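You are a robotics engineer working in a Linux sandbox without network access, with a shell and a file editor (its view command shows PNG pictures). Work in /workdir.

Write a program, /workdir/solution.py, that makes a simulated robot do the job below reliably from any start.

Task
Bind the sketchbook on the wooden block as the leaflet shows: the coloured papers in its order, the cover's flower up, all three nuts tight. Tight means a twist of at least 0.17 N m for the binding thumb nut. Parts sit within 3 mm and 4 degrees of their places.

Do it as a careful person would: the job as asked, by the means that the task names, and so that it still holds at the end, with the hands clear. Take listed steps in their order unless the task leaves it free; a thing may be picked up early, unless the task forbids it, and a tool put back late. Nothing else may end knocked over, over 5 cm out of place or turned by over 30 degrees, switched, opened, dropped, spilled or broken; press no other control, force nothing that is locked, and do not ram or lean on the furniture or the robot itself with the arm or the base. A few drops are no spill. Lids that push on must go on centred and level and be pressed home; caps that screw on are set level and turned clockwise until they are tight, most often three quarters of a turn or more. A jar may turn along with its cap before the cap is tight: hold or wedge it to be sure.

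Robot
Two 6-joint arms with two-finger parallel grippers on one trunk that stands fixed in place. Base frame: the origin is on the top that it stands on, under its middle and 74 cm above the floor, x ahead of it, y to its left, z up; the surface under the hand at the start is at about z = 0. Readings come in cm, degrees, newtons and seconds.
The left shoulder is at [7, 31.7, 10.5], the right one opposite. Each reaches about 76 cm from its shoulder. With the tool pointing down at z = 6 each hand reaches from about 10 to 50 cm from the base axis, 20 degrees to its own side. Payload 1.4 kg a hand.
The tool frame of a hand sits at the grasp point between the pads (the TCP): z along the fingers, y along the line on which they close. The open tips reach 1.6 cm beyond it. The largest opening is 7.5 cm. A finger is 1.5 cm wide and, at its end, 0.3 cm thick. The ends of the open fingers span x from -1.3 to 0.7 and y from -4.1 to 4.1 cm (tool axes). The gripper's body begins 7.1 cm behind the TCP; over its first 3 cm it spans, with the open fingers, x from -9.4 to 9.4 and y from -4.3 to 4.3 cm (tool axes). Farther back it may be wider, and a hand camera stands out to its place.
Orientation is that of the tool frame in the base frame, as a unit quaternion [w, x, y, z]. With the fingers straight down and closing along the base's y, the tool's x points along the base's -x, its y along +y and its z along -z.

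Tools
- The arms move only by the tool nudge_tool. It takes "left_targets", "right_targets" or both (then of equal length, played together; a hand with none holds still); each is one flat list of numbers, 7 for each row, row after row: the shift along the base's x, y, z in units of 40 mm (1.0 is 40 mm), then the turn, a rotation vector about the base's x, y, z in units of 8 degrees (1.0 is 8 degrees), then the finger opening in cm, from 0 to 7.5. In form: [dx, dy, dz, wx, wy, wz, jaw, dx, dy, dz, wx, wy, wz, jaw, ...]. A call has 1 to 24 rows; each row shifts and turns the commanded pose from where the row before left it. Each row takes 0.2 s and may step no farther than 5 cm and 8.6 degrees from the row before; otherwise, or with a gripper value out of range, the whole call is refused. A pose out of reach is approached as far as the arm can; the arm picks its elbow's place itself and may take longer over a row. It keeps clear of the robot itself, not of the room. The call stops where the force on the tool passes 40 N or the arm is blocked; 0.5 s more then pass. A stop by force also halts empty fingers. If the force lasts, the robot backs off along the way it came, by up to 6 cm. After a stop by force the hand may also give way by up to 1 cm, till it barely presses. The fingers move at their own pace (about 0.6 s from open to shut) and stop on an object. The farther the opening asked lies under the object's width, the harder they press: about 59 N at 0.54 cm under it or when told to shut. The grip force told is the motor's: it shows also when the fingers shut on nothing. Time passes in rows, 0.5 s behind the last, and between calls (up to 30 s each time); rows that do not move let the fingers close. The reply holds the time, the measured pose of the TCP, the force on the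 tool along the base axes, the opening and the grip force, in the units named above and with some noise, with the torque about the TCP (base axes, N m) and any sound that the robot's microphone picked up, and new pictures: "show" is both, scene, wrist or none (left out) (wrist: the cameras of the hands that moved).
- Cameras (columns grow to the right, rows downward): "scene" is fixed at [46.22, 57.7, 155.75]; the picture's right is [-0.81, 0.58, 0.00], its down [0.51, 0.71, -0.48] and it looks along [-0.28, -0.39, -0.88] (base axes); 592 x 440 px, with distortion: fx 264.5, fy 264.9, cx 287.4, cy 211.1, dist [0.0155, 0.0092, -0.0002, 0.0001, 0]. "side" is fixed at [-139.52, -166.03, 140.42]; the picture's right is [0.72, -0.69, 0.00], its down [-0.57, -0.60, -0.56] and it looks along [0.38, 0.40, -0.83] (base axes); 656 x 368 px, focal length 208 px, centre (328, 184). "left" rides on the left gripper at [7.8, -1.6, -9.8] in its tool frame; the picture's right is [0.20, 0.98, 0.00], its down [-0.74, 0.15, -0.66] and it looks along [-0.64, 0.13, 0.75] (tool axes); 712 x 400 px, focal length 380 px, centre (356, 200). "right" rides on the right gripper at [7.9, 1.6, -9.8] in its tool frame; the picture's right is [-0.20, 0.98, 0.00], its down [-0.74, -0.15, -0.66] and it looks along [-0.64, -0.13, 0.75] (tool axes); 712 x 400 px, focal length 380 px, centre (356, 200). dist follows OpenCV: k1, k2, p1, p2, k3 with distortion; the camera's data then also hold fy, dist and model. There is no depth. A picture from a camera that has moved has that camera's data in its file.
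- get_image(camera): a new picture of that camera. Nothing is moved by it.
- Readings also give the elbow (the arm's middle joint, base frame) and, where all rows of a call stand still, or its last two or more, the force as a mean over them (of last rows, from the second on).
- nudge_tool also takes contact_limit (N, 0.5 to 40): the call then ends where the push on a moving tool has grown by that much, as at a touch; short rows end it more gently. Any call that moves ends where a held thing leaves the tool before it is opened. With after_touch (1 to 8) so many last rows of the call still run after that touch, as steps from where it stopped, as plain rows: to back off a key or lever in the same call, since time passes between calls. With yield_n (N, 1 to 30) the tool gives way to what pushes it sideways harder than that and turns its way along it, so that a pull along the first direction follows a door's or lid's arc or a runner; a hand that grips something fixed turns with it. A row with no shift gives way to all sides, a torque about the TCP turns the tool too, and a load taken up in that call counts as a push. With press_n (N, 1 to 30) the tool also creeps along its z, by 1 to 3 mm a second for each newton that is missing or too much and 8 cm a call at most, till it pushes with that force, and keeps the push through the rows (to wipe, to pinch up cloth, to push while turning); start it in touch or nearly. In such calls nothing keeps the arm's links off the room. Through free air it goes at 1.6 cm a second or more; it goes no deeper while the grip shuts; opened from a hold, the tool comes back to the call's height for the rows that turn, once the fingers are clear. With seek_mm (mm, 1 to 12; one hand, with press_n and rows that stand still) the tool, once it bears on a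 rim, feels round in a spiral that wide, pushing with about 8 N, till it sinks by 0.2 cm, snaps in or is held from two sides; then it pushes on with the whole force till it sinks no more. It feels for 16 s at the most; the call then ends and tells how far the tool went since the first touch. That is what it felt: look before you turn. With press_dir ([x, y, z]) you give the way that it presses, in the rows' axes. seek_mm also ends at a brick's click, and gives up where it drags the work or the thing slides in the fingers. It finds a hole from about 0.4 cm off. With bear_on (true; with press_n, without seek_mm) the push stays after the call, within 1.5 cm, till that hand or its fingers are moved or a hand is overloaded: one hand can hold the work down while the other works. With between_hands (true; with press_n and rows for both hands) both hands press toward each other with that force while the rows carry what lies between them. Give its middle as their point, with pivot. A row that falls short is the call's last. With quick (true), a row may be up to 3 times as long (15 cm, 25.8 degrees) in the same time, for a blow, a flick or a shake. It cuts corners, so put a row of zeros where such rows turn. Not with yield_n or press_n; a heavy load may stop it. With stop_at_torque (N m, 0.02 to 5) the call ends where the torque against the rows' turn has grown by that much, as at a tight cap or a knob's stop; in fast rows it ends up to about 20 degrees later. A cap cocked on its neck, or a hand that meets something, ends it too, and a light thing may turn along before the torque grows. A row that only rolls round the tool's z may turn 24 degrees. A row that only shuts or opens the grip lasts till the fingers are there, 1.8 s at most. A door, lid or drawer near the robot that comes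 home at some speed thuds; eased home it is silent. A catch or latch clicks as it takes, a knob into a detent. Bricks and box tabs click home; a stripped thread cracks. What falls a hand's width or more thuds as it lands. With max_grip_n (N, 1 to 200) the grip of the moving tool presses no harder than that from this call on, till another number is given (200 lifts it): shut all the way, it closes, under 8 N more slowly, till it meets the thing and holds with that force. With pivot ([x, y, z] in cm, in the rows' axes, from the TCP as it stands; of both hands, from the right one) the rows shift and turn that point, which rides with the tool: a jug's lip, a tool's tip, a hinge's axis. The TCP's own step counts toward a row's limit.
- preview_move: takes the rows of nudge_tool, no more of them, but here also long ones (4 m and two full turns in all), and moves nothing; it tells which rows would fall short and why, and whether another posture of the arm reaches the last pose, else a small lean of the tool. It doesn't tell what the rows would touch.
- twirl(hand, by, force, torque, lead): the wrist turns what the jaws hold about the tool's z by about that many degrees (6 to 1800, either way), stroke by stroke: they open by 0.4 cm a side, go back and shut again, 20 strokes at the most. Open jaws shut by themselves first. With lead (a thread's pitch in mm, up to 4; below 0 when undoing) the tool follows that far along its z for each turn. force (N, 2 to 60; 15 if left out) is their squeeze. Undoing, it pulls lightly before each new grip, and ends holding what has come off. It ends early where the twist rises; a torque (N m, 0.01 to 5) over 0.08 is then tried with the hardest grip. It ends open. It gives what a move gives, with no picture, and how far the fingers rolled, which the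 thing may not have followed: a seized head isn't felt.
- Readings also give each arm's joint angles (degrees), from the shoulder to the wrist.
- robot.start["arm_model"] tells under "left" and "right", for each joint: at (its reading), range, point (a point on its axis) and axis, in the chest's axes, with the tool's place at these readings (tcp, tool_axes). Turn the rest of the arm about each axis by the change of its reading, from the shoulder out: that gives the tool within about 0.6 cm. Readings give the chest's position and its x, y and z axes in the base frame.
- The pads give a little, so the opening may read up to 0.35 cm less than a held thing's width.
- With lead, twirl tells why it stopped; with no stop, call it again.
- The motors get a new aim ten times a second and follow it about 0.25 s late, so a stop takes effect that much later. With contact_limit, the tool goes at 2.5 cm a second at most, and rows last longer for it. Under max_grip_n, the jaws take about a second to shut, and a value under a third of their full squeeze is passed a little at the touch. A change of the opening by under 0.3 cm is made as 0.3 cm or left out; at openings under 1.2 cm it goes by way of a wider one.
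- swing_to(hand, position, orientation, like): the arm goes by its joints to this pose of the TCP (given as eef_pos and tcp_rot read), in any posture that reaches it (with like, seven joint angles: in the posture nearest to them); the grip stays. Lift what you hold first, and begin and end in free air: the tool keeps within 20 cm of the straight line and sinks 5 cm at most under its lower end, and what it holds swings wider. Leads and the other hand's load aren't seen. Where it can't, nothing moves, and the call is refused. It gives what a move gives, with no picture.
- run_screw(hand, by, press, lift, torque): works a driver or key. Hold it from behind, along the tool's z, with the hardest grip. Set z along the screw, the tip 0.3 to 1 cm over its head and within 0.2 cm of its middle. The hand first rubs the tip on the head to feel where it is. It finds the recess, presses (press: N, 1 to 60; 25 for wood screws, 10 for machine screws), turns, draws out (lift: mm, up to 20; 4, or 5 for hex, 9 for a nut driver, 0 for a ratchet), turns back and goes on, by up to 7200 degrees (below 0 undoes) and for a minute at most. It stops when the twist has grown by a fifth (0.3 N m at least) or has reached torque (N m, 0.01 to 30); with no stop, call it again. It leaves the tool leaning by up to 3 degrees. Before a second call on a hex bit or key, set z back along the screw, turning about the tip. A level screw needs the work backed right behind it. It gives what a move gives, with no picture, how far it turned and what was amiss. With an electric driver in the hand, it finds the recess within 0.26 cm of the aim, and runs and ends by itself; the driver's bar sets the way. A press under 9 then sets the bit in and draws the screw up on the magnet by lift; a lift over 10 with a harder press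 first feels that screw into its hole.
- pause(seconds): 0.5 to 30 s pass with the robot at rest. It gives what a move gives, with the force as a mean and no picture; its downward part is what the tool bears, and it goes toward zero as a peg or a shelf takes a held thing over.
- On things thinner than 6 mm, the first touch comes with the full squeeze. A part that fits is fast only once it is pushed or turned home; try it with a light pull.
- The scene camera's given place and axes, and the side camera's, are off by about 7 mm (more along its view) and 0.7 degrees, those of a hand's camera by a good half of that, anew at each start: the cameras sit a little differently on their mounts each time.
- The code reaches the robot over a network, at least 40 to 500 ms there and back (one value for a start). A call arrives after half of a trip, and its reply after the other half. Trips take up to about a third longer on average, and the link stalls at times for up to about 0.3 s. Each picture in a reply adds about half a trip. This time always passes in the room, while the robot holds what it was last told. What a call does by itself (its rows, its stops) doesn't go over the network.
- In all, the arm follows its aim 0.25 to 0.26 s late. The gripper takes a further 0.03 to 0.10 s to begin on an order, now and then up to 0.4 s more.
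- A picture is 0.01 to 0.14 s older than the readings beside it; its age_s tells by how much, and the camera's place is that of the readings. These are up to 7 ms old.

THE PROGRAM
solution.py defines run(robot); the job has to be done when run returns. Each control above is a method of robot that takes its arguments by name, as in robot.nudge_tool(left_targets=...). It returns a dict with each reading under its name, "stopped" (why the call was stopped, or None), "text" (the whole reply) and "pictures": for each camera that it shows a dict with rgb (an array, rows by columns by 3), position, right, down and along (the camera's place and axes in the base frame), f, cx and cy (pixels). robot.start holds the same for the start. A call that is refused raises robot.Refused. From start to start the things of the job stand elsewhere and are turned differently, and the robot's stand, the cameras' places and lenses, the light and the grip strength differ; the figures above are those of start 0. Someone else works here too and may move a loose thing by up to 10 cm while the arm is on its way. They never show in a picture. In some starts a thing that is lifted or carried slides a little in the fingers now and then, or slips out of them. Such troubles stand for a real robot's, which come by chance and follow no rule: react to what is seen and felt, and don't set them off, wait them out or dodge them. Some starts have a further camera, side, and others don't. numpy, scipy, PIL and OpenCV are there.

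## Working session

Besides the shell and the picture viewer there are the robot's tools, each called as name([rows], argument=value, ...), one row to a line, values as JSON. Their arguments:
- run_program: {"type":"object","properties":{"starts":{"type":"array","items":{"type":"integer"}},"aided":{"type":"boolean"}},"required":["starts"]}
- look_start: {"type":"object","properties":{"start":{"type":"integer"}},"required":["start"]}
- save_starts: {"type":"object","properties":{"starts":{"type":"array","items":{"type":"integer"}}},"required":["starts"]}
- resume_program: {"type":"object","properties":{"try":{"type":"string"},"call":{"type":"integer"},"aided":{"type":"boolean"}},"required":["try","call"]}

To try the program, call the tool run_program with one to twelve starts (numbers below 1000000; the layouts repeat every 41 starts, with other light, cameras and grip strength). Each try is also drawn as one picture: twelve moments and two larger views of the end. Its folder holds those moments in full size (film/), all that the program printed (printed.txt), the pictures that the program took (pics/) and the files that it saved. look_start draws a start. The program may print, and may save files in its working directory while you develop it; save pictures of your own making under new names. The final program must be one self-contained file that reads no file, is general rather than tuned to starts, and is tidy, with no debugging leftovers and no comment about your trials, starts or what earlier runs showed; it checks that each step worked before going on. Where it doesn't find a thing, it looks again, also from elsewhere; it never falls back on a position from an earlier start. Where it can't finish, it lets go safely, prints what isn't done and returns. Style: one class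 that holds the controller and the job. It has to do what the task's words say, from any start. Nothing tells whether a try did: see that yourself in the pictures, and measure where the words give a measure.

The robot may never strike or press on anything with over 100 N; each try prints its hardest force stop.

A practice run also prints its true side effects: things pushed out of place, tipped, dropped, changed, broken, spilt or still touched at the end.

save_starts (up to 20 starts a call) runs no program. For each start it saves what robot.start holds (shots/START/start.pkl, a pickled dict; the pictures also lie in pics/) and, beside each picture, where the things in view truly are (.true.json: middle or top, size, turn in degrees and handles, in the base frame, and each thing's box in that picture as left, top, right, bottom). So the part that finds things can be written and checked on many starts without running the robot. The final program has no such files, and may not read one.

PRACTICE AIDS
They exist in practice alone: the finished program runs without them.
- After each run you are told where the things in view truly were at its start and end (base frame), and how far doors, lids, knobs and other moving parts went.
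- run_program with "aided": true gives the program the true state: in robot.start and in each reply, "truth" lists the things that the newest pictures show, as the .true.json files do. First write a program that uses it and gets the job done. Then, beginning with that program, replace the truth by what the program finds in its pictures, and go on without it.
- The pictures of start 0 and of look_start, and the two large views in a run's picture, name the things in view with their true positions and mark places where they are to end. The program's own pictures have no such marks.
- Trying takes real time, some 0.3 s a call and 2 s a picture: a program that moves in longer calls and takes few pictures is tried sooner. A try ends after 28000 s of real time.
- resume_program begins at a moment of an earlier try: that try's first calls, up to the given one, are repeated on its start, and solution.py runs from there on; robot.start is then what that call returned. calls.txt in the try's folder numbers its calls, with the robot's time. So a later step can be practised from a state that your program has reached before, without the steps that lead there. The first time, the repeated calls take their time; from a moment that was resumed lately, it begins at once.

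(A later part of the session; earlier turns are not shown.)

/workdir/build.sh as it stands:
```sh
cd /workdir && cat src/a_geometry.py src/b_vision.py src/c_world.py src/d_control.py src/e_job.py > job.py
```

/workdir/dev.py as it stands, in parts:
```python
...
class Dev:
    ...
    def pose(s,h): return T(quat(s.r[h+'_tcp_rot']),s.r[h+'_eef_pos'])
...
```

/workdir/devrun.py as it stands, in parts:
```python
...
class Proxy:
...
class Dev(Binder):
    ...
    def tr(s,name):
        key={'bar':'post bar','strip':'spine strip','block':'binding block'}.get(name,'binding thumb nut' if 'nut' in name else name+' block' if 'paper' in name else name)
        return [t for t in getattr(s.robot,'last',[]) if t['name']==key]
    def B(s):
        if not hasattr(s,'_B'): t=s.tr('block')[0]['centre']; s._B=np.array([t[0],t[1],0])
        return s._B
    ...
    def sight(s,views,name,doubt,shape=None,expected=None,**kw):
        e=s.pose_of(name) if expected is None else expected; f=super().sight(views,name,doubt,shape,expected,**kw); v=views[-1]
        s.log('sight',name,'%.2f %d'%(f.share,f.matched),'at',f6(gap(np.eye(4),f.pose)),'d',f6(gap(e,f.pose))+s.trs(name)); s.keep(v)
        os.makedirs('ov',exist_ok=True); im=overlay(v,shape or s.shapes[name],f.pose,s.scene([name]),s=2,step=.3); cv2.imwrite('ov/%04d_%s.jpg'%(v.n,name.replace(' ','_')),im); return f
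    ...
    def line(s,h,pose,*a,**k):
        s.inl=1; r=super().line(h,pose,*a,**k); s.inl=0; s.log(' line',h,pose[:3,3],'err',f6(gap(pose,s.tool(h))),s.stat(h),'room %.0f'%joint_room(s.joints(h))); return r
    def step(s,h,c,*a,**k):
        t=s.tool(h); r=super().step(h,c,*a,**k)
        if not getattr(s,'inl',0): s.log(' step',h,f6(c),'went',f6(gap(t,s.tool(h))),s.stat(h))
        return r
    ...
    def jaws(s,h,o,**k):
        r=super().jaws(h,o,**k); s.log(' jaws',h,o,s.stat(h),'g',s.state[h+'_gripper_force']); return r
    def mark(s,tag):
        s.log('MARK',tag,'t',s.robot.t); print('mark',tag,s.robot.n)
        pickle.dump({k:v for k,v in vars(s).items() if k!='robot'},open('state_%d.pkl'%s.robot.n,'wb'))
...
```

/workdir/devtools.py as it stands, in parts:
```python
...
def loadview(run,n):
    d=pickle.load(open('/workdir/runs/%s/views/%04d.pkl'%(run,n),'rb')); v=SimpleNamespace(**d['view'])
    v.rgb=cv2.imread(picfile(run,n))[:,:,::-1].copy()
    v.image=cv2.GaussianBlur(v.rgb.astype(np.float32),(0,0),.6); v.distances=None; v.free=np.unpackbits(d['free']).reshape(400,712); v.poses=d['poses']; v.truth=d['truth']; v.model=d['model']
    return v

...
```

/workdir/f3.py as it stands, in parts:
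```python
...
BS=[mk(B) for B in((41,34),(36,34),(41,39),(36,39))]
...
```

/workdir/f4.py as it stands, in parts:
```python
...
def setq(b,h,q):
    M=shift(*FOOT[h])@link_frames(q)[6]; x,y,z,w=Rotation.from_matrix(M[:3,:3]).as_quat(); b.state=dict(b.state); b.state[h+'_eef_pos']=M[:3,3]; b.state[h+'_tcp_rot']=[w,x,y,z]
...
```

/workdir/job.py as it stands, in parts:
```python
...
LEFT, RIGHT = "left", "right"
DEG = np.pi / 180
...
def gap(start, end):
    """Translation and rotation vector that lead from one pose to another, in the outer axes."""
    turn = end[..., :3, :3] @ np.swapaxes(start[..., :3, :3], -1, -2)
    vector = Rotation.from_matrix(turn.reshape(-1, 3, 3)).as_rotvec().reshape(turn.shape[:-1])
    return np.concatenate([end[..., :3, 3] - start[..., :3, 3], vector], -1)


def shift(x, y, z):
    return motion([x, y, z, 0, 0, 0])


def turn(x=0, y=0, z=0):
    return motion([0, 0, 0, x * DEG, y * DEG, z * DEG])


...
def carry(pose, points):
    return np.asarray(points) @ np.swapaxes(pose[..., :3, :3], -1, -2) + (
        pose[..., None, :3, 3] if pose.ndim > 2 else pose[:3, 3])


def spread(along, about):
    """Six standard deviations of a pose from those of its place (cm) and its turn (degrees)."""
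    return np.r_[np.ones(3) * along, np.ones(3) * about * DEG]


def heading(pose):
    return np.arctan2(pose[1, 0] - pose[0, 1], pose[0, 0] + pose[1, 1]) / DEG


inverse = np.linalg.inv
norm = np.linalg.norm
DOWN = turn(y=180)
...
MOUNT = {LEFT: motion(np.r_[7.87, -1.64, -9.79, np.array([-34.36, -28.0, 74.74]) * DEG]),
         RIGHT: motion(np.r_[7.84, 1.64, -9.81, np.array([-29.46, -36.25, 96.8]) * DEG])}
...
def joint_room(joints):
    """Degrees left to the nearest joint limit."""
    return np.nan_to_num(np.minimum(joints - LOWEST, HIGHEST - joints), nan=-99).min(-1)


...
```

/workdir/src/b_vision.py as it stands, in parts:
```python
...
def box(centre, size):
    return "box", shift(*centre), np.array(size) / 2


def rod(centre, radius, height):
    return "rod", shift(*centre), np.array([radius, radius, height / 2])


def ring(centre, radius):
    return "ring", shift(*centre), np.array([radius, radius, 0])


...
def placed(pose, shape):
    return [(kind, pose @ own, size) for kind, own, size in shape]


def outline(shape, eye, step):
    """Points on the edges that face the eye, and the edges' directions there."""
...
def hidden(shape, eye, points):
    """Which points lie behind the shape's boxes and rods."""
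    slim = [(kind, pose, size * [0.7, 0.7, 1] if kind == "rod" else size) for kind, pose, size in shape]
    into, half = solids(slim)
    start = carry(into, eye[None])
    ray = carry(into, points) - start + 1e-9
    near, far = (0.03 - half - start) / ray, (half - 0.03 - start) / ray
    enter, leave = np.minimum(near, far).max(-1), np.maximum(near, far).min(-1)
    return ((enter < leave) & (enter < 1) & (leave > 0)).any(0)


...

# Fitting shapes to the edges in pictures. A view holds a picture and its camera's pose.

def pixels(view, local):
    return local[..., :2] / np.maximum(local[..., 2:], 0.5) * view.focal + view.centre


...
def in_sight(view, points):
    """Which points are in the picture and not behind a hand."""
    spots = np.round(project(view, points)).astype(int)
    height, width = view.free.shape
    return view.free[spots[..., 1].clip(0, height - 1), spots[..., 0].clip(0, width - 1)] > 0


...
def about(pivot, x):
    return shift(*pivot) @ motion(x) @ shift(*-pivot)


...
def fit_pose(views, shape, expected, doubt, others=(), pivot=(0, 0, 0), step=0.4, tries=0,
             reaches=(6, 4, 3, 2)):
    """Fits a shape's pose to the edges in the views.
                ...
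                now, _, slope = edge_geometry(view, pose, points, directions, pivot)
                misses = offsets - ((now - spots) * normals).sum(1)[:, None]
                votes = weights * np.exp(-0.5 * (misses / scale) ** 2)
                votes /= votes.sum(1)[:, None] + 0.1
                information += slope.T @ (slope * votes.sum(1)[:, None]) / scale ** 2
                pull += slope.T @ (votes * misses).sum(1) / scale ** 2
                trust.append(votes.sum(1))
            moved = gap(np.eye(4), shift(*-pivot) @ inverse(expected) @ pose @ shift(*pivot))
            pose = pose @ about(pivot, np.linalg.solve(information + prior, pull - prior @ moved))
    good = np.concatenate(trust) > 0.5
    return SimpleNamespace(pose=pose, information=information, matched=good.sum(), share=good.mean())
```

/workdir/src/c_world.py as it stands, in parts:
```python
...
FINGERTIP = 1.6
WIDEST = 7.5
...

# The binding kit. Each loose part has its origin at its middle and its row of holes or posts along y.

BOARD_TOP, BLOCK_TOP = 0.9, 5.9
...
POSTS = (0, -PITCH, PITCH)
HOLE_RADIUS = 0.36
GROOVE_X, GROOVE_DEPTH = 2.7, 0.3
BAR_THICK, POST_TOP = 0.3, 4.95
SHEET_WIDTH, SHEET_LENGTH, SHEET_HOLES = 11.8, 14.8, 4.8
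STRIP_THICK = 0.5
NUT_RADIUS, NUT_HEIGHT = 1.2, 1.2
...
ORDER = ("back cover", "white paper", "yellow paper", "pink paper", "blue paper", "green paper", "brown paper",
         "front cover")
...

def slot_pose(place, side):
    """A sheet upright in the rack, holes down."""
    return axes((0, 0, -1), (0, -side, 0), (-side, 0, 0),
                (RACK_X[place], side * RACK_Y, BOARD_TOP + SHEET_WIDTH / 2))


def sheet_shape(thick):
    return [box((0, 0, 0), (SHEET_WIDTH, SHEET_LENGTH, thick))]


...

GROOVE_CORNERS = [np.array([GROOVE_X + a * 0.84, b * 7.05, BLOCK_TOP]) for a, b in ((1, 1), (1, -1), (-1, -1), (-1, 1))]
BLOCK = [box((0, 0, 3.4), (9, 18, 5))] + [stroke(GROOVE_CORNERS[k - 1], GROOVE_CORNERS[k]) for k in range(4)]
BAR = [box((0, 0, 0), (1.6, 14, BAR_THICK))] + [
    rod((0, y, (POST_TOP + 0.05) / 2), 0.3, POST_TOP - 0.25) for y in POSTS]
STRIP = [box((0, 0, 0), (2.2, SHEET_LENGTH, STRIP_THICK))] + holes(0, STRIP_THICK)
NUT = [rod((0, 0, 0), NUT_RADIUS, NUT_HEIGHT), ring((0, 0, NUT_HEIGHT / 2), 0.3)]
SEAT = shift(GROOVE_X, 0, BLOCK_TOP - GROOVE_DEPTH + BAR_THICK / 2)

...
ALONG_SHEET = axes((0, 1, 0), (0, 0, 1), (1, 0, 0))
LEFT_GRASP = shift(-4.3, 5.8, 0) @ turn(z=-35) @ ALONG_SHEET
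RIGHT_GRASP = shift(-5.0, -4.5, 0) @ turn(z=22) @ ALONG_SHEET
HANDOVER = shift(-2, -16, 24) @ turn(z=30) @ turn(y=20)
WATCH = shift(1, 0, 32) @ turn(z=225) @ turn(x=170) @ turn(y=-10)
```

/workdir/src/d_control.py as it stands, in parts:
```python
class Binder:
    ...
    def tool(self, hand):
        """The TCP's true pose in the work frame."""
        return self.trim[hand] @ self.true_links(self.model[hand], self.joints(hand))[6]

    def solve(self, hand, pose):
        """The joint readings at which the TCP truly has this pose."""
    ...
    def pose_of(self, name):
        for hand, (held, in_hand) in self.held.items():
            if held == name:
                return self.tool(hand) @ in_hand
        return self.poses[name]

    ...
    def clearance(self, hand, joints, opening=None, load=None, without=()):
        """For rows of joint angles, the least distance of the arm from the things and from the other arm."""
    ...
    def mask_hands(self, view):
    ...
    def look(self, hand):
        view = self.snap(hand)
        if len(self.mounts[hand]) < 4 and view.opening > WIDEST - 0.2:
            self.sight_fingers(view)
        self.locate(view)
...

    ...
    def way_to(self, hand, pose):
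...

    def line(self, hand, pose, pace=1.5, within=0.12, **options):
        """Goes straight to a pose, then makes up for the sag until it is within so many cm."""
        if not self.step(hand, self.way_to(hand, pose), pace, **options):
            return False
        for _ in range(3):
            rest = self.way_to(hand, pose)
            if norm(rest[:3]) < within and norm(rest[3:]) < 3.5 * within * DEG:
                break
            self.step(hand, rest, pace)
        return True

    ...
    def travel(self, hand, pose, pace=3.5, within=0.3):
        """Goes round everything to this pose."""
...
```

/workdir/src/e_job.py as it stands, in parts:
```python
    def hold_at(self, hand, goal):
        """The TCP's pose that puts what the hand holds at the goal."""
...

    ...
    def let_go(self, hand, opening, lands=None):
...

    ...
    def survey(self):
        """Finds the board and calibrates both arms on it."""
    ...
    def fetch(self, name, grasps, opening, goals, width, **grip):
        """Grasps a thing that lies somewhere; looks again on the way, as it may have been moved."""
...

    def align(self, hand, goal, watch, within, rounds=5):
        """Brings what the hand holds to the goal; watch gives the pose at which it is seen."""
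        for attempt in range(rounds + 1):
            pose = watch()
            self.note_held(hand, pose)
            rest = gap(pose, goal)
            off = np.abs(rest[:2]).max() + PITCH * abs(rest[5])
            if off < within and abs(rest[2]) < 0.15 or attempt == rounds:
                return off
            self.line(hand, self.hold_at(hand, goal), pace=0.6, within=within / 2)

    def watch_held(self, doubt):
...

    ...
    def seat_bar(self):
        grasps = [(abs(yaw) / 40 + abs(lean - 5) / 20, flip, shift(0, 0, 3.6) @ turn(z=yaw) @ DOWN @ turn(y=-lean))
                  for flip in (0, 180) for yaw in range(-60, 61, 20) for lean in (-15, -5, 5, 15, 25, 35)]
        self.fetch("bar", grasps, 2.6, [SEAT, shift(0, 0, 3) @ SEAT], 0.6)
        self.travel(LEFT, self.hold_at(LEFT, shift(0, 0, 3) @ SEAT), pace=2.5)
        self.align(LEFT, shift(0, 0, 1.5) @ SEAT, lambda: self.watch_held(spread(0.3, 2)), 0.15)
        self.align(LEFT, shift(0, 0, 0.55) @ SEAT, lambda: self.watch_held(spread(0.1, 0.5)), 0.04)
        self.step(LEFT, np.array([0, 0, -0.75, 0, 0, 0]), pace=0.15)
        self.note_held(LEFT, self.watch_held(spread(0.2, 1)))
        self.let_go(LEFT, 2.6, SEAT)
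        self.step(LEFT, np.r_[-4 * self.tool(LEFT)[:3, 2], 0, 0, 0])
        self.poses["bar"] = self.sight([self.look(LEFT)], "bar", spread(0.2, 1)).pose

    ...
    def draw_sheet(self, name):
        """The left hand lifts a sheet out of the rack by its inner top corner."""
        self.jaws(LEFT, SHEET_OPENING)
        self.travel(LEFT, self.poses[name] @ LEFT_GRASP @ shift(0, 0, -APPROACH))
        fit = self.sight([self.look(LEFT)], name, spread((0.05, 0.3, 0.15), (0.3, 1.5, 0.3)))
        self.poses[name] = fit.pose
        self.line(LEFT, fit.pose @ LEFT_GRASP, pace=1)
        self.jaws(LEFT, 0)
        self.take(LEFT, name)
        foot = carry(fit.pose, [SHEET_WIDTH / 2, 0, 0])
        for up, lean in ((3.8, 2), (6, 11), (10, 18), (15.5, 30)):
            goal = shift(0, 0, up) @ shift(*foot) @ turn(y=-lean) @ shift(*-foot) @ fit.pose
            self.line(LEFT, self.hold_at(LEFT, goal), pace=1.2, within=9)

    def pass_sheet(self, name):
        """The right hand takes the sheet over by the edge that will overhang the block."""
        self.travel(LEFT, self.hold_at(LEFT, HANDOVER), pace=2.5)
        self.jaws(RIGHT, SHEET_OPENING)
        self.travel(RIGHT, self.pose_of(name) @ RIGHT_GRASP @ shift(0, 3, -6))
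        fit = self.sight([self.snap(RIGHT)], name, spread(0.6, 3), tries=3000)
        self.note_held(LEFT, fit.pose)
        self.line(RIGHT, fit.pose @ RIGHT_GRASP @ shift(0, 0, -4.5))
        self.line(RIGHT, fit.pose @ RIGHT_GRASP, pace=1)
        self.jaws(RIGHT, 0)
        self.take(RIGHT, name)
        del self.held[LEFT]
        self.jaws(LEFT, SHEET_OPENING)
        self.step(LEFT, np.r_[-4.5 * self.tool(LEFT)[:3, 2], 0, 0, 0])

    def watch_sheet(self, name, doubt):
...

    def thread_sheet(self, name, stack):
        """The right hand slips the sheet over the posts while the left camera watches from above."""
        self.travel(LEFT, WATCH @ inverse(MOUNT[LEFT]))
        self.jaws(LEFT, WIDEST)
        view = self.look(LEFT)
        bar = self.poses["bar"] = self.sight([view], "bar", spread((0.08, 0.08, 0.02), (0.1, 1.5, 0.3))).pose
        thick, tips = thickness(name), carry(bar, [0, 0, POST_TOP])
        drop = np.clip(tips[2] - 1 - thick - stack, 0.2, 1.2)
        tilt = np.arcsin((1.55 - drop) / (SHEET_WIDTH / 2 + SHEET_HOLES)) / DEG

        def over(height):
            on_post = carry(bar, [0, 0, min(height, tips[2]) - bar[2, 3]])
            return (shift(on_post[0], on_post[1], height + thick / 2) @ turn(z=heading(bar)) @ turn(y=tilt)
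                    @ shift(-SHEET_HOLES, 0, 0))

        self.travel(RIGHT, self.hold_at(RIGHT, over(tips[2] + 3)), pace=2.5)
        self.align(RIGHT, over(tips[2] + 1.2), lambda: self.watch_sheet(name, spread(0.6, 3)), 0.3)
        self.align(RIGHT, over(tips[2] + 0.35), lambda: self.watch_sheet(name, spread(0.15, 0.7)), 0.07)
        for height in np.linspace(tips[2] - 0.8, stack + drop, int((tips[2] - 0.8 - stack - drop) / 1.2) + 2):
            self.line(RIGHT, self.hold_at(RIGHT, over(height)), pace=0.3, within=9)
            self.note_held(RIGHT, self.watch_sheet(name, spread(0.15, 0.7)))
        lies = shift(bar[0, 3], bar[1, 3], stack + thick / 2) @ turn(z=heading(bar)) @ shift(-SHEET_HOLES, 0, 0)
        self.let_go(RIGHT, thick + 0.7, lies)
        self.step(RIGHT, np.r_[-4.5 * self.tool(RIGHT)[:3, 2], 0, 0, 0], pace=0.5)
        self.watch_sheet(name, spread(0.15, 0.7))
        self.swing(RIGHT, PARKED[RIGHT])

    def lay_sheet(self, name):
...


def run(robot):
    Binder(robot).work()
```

```bash
cd /workdir && python - <<'E'
s=open('src/c_world.py').read()
s=s.replace("# The binding kit. Each loose part has its origin at its middle and its row of holes or posts along y.","# The binding kit. Holes and posts lie along y. A part's origin is its middle; the bar's is on top of its plate.")
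s=s.replace("HOLE_RADIUS = 0.36","HOLE_RADIUS = 0.35").replace("GROOVE_X, GROOVE_DEPTH = 2.7, 0.3\nBAR_THICK, POST_TOP = 0.3, 4.95","GROOVE_X = 2.7\nBAR_THICK, POST_TOP = 0.4, 4.7")
s=s.replace("a * 0.84, b * 7.05","a * 0.88, b * 7.08")
s=s.replace('''BAR = [box((0, 0, 0), (1.6, 14, BAR_THICK))] + [
    rod((0, y, (POST_TOP + 0.05) / 2), 0.3, POST_TOP - 0.25) for y in POSTS]''','''BAR = ([box((0, 0, -0.16), (1.58, 13.92, 0.32))] + [rod((0, y, 2.275), 0.3, 4.55) for y in POSTS]
       + [ring((0, y, POST_TOP), 0.2) for y in POSTS])''')
s=s.replace("SEAT = shift(GROOVE_X, 0, BLOCK_TOP - GROOVE_DEPTH + BAR_THICK / 2)","SEAT = shift(GROOVE_X, 0, BLOCK_TOP - 0.02)")
open('src/c_world.py','w').write(s)
s=open('src/b_vision.py').read()
s=s.replace("near, far = (0.03 - half - start) / ray, (half - 0.03 - start) / ray","half = half - np.minimum(0.1, 0.25 * half)\n    near, far = (-half - start) / ray, (half - start) / ray")
open('src/b_vision.py','w').write(s)
E
sh build.sh; cat > f7.py <<'E'
from f4 import *
R='008_start2'
v=loadview(R,88); v.camera=v.camera; 
sc=[p for n,M in v.poses.items() for p in placed(M if n!='back cover' else slot_pose(1,-1),BS[0].shapes[n])]
f=fit_pose([v],sc,np.eye(4),spread(.2,.4),pivot=v.camera[:3,3]); print(f.share,f6(gap(np.eye(4),f.pose))); v.camera=inverse(f.pose)@v.camera
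f=fit_pose([v],sheet_shape(.3),slot_pose(1,-1),spread((0.05, 0.3, 0.15), (0.3, 1.5, 0.3)),step=.25); print(f.share,f6(gap(slot_pose(1,-1),f.pose)))
for n in(85,115):
    v=loadview(R,n); f=fit_pose([v],BAR,SEAT,spread(.1,1),BLOCK,step=.25); print(n,f.share,f.matched,f6(gap(SEAT,f.pose)))
b=BS[0]; v=SimpleNamespace(hand=RIGHT,rgb=np.zeros((400,712,3)),focal=380.3,centre=np.array([355.5,199.5]),opening=2.6,camera=shift(0,0,200)); b.mask_hands(v); v.free=cv2.erode(v.free,np.ones((31,31),np.uint8),borderValue=0)
P=outline(sheet_shape(.01),np.array([0,0,50.]),.5)[0]; res=[]
for b in BS:
    setq(b,LEFT,b.solve(LEFT,HANDOVER@LEFT_GRASP)); b.opening[LEFT]=.5; b.held[LEFT]=('back cover',inverse(LEFT_GRASP)); b.poses.pop('back cover')
for x,y,h,a,pi,ro in itertools.product((-12,-9,-6,-3),(-12,-8,-4),(4,7,10),(30,45,60,75),(0,15,30),(-30,-15,0)):
    g=shift(x,y,h)@turn(z=a)@turn(y=pi)@ALONG_SHEET@turn(z=ro); v.camera=g@MOUNT[RIGHT]; vis=in_sight(v,P).mean(); e=v.camera[:3,3]; el=np.arcsin(e[2]/norm(e))/DEG
    if vis<.7 or el<25: continue
    room=min(joint_room(b.solve(RIGHT,HANDOVER@g)) for b in BS)
    if room>8: res.append((vis+el/100,vis,el,room,x,y,h,a,pi,ro))
res.sort(reverse=True); print(len(res))
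for r in res[:14]:
    x,y,h,a,pi,ro=r[4:]; g=shift(x,y,h)@turn(z=a)@turn(y=pi)@ALONG_SHEET@turn(z=ro)
    print('%.2f el %.0f room %.0f'%r[1:4],r[4:],np.array([b.clearance(RIGHT,b.solve(RIGHT,HANDOVER@g)[None],2.6)[0] for b in BS]),BS[0].solve(RIGHT,HANDOVER@g).round())
E
python f7.py
```

```text
0.78125 [-0.02 0.02 0.02 | 0.04 0.05 0.03]
0.9105058365758755 [0.10 -0.81 -0.18 | -0.51 -0.62 -0.11]
85 0.8594249201277955 269 [-0.05 -0.01 0.04 | -0.19 0.81 -0.05]
115 0.8837209302325582 266 [-0.08 -0.01 -0.04 | -0.49 -0.21 -0.11]
2
0.80 el 26 room 33 (-6, -4, 10, 60, 0, -15) [6. 6. 6. 6.] [36. 30. 57. 20. 55. 78.]
0.73 el 28 room 13 (-6, -8, 10, 75, 0, 0) [6. 6. 6. 6.] [30. 41. 45. 24. 75. 90.]
```

```bash
cd /workdir && python - <<'E'
s=open('src/b_vision.py').read()
s=s.replace("pose = pose @ about(pivot, np.linalg.solve(information + prior, pull - prior @ moved))","worth = 1 / (1 + sum(part.sum() for part in trust) / INDEPENDENT_EDGES)\n            pose = pose @ about(pivot, np.linalg.solve(worth * information + prior, worth * pull - prior @ moved))")
s=s.replace("# Fitting shapes to the edges in pictures. A view holds a picture and its camera's pose.\n","# Fitting shapes to the edges in pictures. A view holds a picture and its camera's pose.\n\nINDEPENDENT_EDGES = 40  # neighbouring edge points share their errors, so a fit counts as this many at most\n\n")
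open('src/b_vision.py','w').write(s)
s=open('src/d_control.py').read()
s=s.replace("def line(self, hand, pose, pace=1.5, within=0.12, **options):","def line(self, hand, pose, pace=1.5, within=0.12, corrections=3, **options):").replace("        for _ in range(3):\n            rest = self.way_to","        for _ in range(corrections):\n            rest = self.way_to")
open('src/d_control.py','w').write(s)
s=open('src/c_world.py').read()
s=s.replace("HANDOVER =","SHEET_VIEW = shift(-6, -4, 10) @ turn(z=60) @ ALONG_SHEET @ turn(z=-15)\nHANDOVER =")
open('src/c_world.py','w').write(s)
s=open('src/e_job.py').read()
s=s.replace("shift(0, 0, 3.6) @ turn(z=yaw)","shift(0, 0, 3.4) @ turn(z=yaw)")
s=s.replace("def align(self, hand, goal, watch, within, rounds=5):","def align(self, hand, goal, watch, within, rounds=7):")
s=s.replace("self.line(hand, self.hold_at(hand, goal), pace=0.6, within=within / 2)","way = self.way_to(hand, self.hold_at(hand, goal))\n            self.step(hand, way * (1 if norm(rest[:3]) > 0.3 else 0.7), pace=0.6)")
s=s.replace("shift(0, 0, 0.55) @ SEAT, lambda: self.watch_held(spread(0.1, 0.5)), 0.04)","shift(0, 0, 0.65) @ SEAT, lambda: self.watch_held(spread(0.1, 0.5)), 0.06)").replace("np.array([0, 0, -0.75, 0, 0, 0])","np.array([0, 0, -0.9, 0, 0, 0])")
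s=s.replace("spread((0.05, 0.3, 0.15), (0.3, 1.5, 0.3))","spread((0.02, 0.05, 0.15), (0.3, 1.5, 0.1))")
s=s.replace("self.travel(RIGHT, self.pose_of(name) @ RIGHT_GRASP @ shift(0, 3, -6))","self.travel(RIGHT, self.pose_of(name) @ SHEET_VIEW, within=1)")
s=s.replace("self.line(RIGHT, fit.pose @ RIGHT_GRASP @ shift(0, 0, -4.5))","self.travel(RIGHT, fit.pose @ RIGHT_GRASP @ shift(0, 0, -5))")
s=s.replace("self.line(RIGHT, fit.pose @ RIGHT_GRASP, pace=1)","self.line(RIGHT, fit.pose @ RIGHT_GRASP, pace=1, within=0.2)")
s=s.replace("np.r_[-4.5 * self.tool(RIGHT)[:3, 2], 0, 0, 0], pace=0.5","np.r_[-5.5 * self.tool(RIGHT)[:3, 2], 0, 0, 0], pace=0.6")
s=s.replace("        self.watch_sheet(name, spread(0.15, 0.7))\n        self.swing","        self.poses[name] = self.watch_sheet(name, spread((0.1, 0.1, 0.2), (0.5, 1.5, 0.5)))\n        self.swing")
s=s.replace("pace=1.2, within=9)","pace=1.2, corrections=0)").replace("pace=0.3, within=9)","pace=0.3, corrections=0)")
s=s.replace('''

def run(robot):''','''
    # The spine strip.

    def watch_posts(self):
        self.jaws(LEFT, WIDEST)
        self.travel(LEFT, WATCH @ inverse(MOUNT[LEFT]))
        view = self.look(LEFT)
        self.poses["bar"] = self.sight([view], "bar", spread((0.08, 0.08, 0.02), (0.1, 0.7, 0.3))).pose
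        return view

    def lay_strip(self):
        bar = self.poses["bar"]
        tips = carry(bar, [0, 0, POST_TOP])
        lies = shift(tips[0], tips[1], STACK_TOP + STRIP_THICK / 2) @ turn(z=heading(bar))
        grasps = [(abs(lean + 10) / 20, flip, shift(0, -1.3 * side, -0.15) @ turn(z=-90 * side) @ DOWN @ turn(y=lean)
                   @ shift(0, 0, -FINGERTIP)) for flip in (0, 180) for side in (-1, 1) for lean in (-20, -10, 0, 10)]
        self.fetch("strip", grasps, 3.8, [lies, shift(0, 0, 3.5) @ lies], 2.2)
        self.travel(LEFT, self.hold_at(LEFT, shift(0, 0, 3.5) @ lies), pace=2.5)
        clear = tips[2] - STACK_TOP
        self.align(LEFT, shift(0, 0, clear + 1) @ lies, lambda: self.watch_held(spread(0.3, 2)), 0.2)
        self.align(LEFT, shift(0, 0, clear + 0.3) @ lies, lambda: self.watch_held(spread(0.1, 0.5)), 0.07)
        self.line(LEFT, self.hold_at(LEFT, shift(0, 0, 0.15) @ lies), pace=0.2, corrections=0)
        self.watch_held(spread(0.1, 0.5))
        self.let_go(LEFT, 3.2, lies)
        self.step(LEFT, np.r_[-4 * self.tool(LEFT)[:3, 2], 0, 0, 0])
        view = self.watch_posts()
        self.poses["strip"] = self.sight([view], "strip", spread(0.1, 0.5)).pose

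    # The nuts.

    def start_nut(self, name, post):
        self.shapes[name] = NUT
        tip = carry(self.poses["bar"], [0, post, POST_TOP])
        on_tip = shift(*tip) @ shift(0, 0, NUT_HEIGHT / 2)
        grasps = [(abs(flip) / 400 + abs(lean) / 5, flip, shift(0, 0, -0.45) @ DOWN @ turn(y=lean) @ shift(0, 0, -FINGERTIP))
                  for flip in range(-180, 180, 15) for lean in (-20, -10, 0, 10, 20)]
        self.fetch(name, grasps, 4.5, [], 2.4)
        self.travel(LEFT, self.hold_at(LEFT, shift(0, 0, 2.5) @ on_tip @ turn(z=NUT_TURN)) , pace=2.5)


def run(robot):''')
open('src/e_job.py','w').write(s)
s=open('src/c_world.py').read()
s=s.replace('''def slot_pose''','''STACK_TOP = BLOCK_TOP + sum(map(thickness, ORDER))


def slot_pose''')
open('src/c_world.py','w').write(s)
E
sh build.sh
cat > solution.py <<'E'
import sys; sys.path.insert(0,'/workdir')
from devrun import *
class A(Dev):
    def find(s,name):
        t=s.known[name]; s.poses[name]=shift(*(np.array(t['centre'])-s.B()-[0,0,2.2]))@turn(z=t['yaw']-90)
    def locate(s,v):
        f=super().locate(v)
        for t in s.tr('bar'): s.known={'bar':t}
        if s.tr('block'): s.B()
        return f
def run(robot):
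    s=A(Proxy(robot))
    try:
        s.survey(); s.mark('survey')
        s.seat_bar(); s.mark('bar')
        for n in ORDER: s.lay_sheet(n); s.mark(n)
        s.watch_posts(); s.lay_strip(); s.mark('strip')
    except Exception: traceback.print_exc(limit=-2,file=sys.stdout)
E
```

```text
(no output)
```

run_program(starts=[2,4,10], aided=true)

```text
start 2: the program ran to its end; ended at 276 s after 151 calls; force stops 0; side effects: leaves white is still touched; picture: runs/009_start2/film.png
truly, at the start (base frame, cm): post bar middle [22.2, 66.4, 3.5], turned -132.0 degrees; back cover middle [37.8, 8.5, 6.8], turned 90.0 degrees; white paper block middle [41.8, 59.5, 6.8], turned 90.0 degrees; yellow paper block middle [45.8, 8.5, 6.8], turned 90.0 degrees; pink paper block middle [45.8, 59.5, 6.8], turned 90.0 degrees; blue paper block middle [33.8, 8.5, 6.8], turned 90.0 degrees; green paper block middle [37.8, 59.5, 6.8], turned 90.0 degrees; brown paper block middle [41.8, 8.5, 6.8], turned 90.0 degrees; front cover middle [33.8, 59.5, 6.8], turned 90.0 degrees; spine strip middle [25.5, 7.0, 2.2], turned -90.0 degrees; binding thumb nut middle [29.8, 21.0, 1.5], turned -48.0 degrees; binding thumb nut middle [20.2, 29.0, 1.5], turned 28.0 degrees; binding thumb nut middle [26.8, 33.8, 1.5], turned -8.0 degrees; yellow t-shirt middle [43.7, -21.0, 2.2], its own corners (two of the hem, then the upper outer ends) [[38.7, -23.3, 0.3], [44.1, -20.4, 0.2], [46.9, -27.2, 0.1], [39.3, -9.5, 0.1]], the middle of its top edge [48.2, -17.5, 0.2], 22% lying open; bookbinding board middle [35.0, 34.0, 2.0], turned -90.0 degrees; binding block middle [41.0, 34.0, 3.4], turned -90.0 degrees
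truly, at the end (base frame, cm): post bar middle [43.6, 34.0, 8.0], turned 90.0 degrees; back cover middle [38.8, 33.9, 6.1], turned 90.0 degrees; white paper block middle [39.0, 17.9, 23.8], turned -58.0 degrees; yellow paper block middle [45.8, 8.5, 6.8], turned 90.0 degrees; pink paper block middle [45.8, 59.5, 6.8], turned 90.0 degrees; blue paper block middle [33.8, 8.5, 6.8], turned 90.0 degrees; green paper block middle [37.8, 59.5, 6.8], turned 90.0 degrees; brown paper block middle [41.8, 8.5, 6.8], turned 90.0 degrees; front cover middle [33.8, 59.5, 6.8], turned 90.0 degrees; spine strip middle [25.5, 7.0, 2.2], turned -90.0 degrees; binding thumb nut middle [29.8, 21.0, 1.5], turned -48.0 degrees; binding thumb nut middle [20.2, 29.0, 1.5], turned 28.0 degrees; binding thumb nut middle [26.8, 33.8, 1.5], turned -8.0 degrees; binding block middle [41.0, 34.0, 3.4], turned -90.0 degrees; bookbinding board middle [35.0, 34.0, 2.0], turned -90.0 degrees; bookbinding leaflet middle [61.5, 40.1, 13.3], turned -90.0 degrees
mark survey 34
mark bar 70
mark back cover 121
Traceback (most recent call last):
  File "/workdir/devrun.py", line 49, in route
    t=time.time(); r=super().route(h,g,*a,**k); s.log(' route',h,len(r)-2,'vias to',g.round(),'%.1fs'%(time.time()-t)); return r
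                     ~~~~~~~~~~~~~^^^^^^^^^^^^
  File "/workdir/job.py", line 774, in route
    raise self.Failed("no clear way for the %s arm" % hand)
job.Binder.Failed: no clear way for the right arm

start 4: the program ran to its end; ended at 138 s after 84 calls; force stops 0; side effects: cover back is still touched; picture: runs/009_start4/film.png
truly, at the start (base frame, cm): post bar middle [17.8, 62.0, 3.5], turned 121.0 degrees; back cover middle [32.8, 13.5, 6.8], turned 90.0 degrees; white paper block middle [36.8, 64.5, 6.8], turned 90.0 degrees; yellow paper block middle [40.8, 13.5, 6.8], turned 90.0 degrees; pink paper block middle [40.8, 64.5, 6.8], turned 90.0 degrees; blue paper block middle [28.8, 13.5, 6.8], turned 90.0 degrees; green paper block middle [32.8, 64.5, 6.8], turned 90.0 degrees; brown paper block middle [36.8, 13.5, 6.8], turned 90.0 degrees; front cover middle [28.8, 64.5, 6.8], turned 90.0 degrees; spine strip middle [20.5, 12.0, 2.2], turned -90.0 degrees; binding thumb nut middle [25.6, 74.5, 1.5], turned -97.0 degrees; binding thumb nut middle [20.3, 30.7, 1.5], turned -68.0 degrees; binding block middle [36.0, 39.0, 3.4], turned -90.0 degrees; bookbinding board middle [30.0, 39.0, 2.0], turned -90.0 degrees; yellow t-shirt middle [38.7, -16.0, 2.2], its own corners (two of the hem, then the upper outer ends) [[33.7, -18.3, 0.3], [39.1, -15.4, 0.2], [41.9, -22.2, 0.1], [34.3, -4.5, 0.1]], the middle of its top edge [43.2, -12.5, 0.2], 22% lying open; bookbinding leaflet middle [57.0, 39.0, 13.3], turned -90.0 degrees
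truly, at the end (base frame, cm): post bar middle [38.8, 38.9, 8.0], turned 90.0 degrees; back cover middle [33.9, 23.2, 24.2], turned 119.0 degrees; white paper block middle [36.8, 64.5, 6.8], turned 90.0 degrees; yellow paper block middle [40.8, 13.5, 6.8], turned 90.0 degrees; pink paper block middle [40.8, 64.5, 6.8], turned 90.0 degrees; blue paper block middle [28.8, 13.5, 6.8], turned 90.0 degrees; green paper block middle [32.8, 64.5, 6.8], turned 90.0 degrees; brown paper block middle [36.8, 13.5, 6.8], turned 90.0 degrees; front cover middle [28.8, 64.5, 6.8], turned 90.0 degrees; spine strip middle [20.5, 12.0, 2.2], turned -90.0 degrees; binding thumb nut middle [20.3, 30.7, 1.5], turned -68.0 degrees; binding thumb nut middle [24.7, 46.7, 1.5], turned -157.0 degrees; binding block middle [36.0, 39.0, 3.4], turned -90.0 degrees; bookbinding board middle [30.0, 39.0, 2.0], turned -90.0 degrees; bookbinding leaflet middle [57.0, 39.0, 13.3], turned -90.0 degrees; yellow t-shirt middle [38.7, -16.0, 2.2], its own corners (two of the hem, then the upper outer ends) [[33.7, -18.3, 0.3], [39.1, -15.4, 0.2], [41.9, -22.2, 0.1], [34.3, -4.5, 0.1]], the middle of its top edge [43.2, -12.5, 0.2], 22% lying open
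mark survey 34
mark bar 60
Traceback (most recent call last):
  File "/workdir/devrun.py", line 49, in route
    t=time.time(); r=super().route(h,g,*a,**k); s.log(' route',h,len(r)-2,'vias to',g.round(),'%.1fs'%(time.time()-t)); return r
                     ~~~~~~~~~~~~~^^^^^^^^^^^^
  File "/workdir/job.py", line 774, in route
    raise self.Failed("no clear way for the %s arm" % hand)
job.Binder.Failed: no clear way for the right arm

start 10: the program ran to its end; ended at 181 s after 95 calls; force stops 0; side effects: none; picture: runs/009_start10/film.png
truly, at the start (base frame, cm): post bar middle [27.1, 47.3, 3.5], turned -8.0 degrees; back cover middle [37.8, 13.5, 6.8], turned 90.0 degrees; white paper block middle [41.8, 64.5, 6.8], turned 90.0 degrees; yellow paper block middle [45.8, 13.5, 6.8], turned 90.0 degrees; pink paper block middle [45.8, 64.5, 6.8], turned 90.0 degrees; blue paper block middle [33.8, 13.5, 6.8], turned 90.0 degrees; green paper block middle [37.8, 64.5, 6.8], turned 90.0 degrees; brown paper block middle [41.8, 13.5, 6.8], turned 90.0 degrees; front cover middle [33.8, 64.5, 6.8], turned 90.0 degrees; spine strip middle [25.5, 12.0, 2.2], turned -90.0 degrees; binding thumb nut middle [26.8, 63.3, 1.5], turned -127.0 degrees; yellow t-shirt middle [43.7, -16.0, 2.2], its own corners (two of the hem, then the upper outer ends) [[38.7, -18.3, 0.3], [44.1, -15.4, 0.2], [46.9, -22.2, 0.1], [39.3, -4.5, 0.1]], the middle of its top edge [48.2, -12.5, 0.2], 22% lying open; bookbinding board middle [35.0, 39.0, 2.0], turned -90.0 degrees; binding block middle [41.0, 39.0, 3.4], turned -90.0 degrees; paint box middle [33.8, 34.0, -16.3], turned -90.0 degrees; paint kit board middle [41.0, 34.0, -17.4], turned -90.0 degrees
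truly, at the end (base frame, cm): post bar middle [43.7, 38.9, 8.0], turned -90.0 degrees; back cover middle [40.1, 23.3, 6.8], turned 132.0 degrees; white paper block middle [41.8, 64.5, 6.8], turned 90.0 degrees; yellow paper block middle [45.8, 13.5, 6.8], turned 90.0 degrees; pink paper block middle [45.8, 64.5, 6.8], turned 90.0 degrees; blue paper block middle [33.8, 13.5, 6.8], turned 90.0 degrees; green paper block middle [37.8, 64.5, 6.8], turned 90.0 degrees; brown paper block middle [41.8, 13.5, 6.8], turned 90.0 degrees; front cover middle [33.8, 64.5, 6.8], turned 90.0 degrees; spine strip middle [25.5, 12.0, 2.2], turned -90.0 degrees; binding thumb nut middle [20.6, 31.9, 1.5], turned -171.0 degrees; binding thumb nut middle [25.8, 30.5, 1.5], turned 33.0 degrees; binding block middle [41.0, 39.0, 3.4], turned -90.0 degrees; bookbinding board middle [35.0, 39.0, 2.0], turned -90.0 degrees; bookbinding leaflet middle [61.7, 41.0, 13.3], turned -91.0 degrees; paint box middle [33.8, 34.0, -16.3], turned -90.0 degrees
mark survey 33
mark bar 68
Traceback (most recent call last):
  File "/workdir/devrun.py", line 49, in route
    t=time.time(); r=super().route(h,g,*a,**k); s.log(' route',h,len(r)-2,'vias to',g.round(),'%.1fs'%(time.time()-t)); return r
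                     ~~~~~~~~~~~~~^^^^^^^^^^^^
  File "/workdir/job.py", line 774, in route
    raise self.Failed("no clear way for the %s arm" % hand)
job.Binder.Failed: no clear way for the right arm
```

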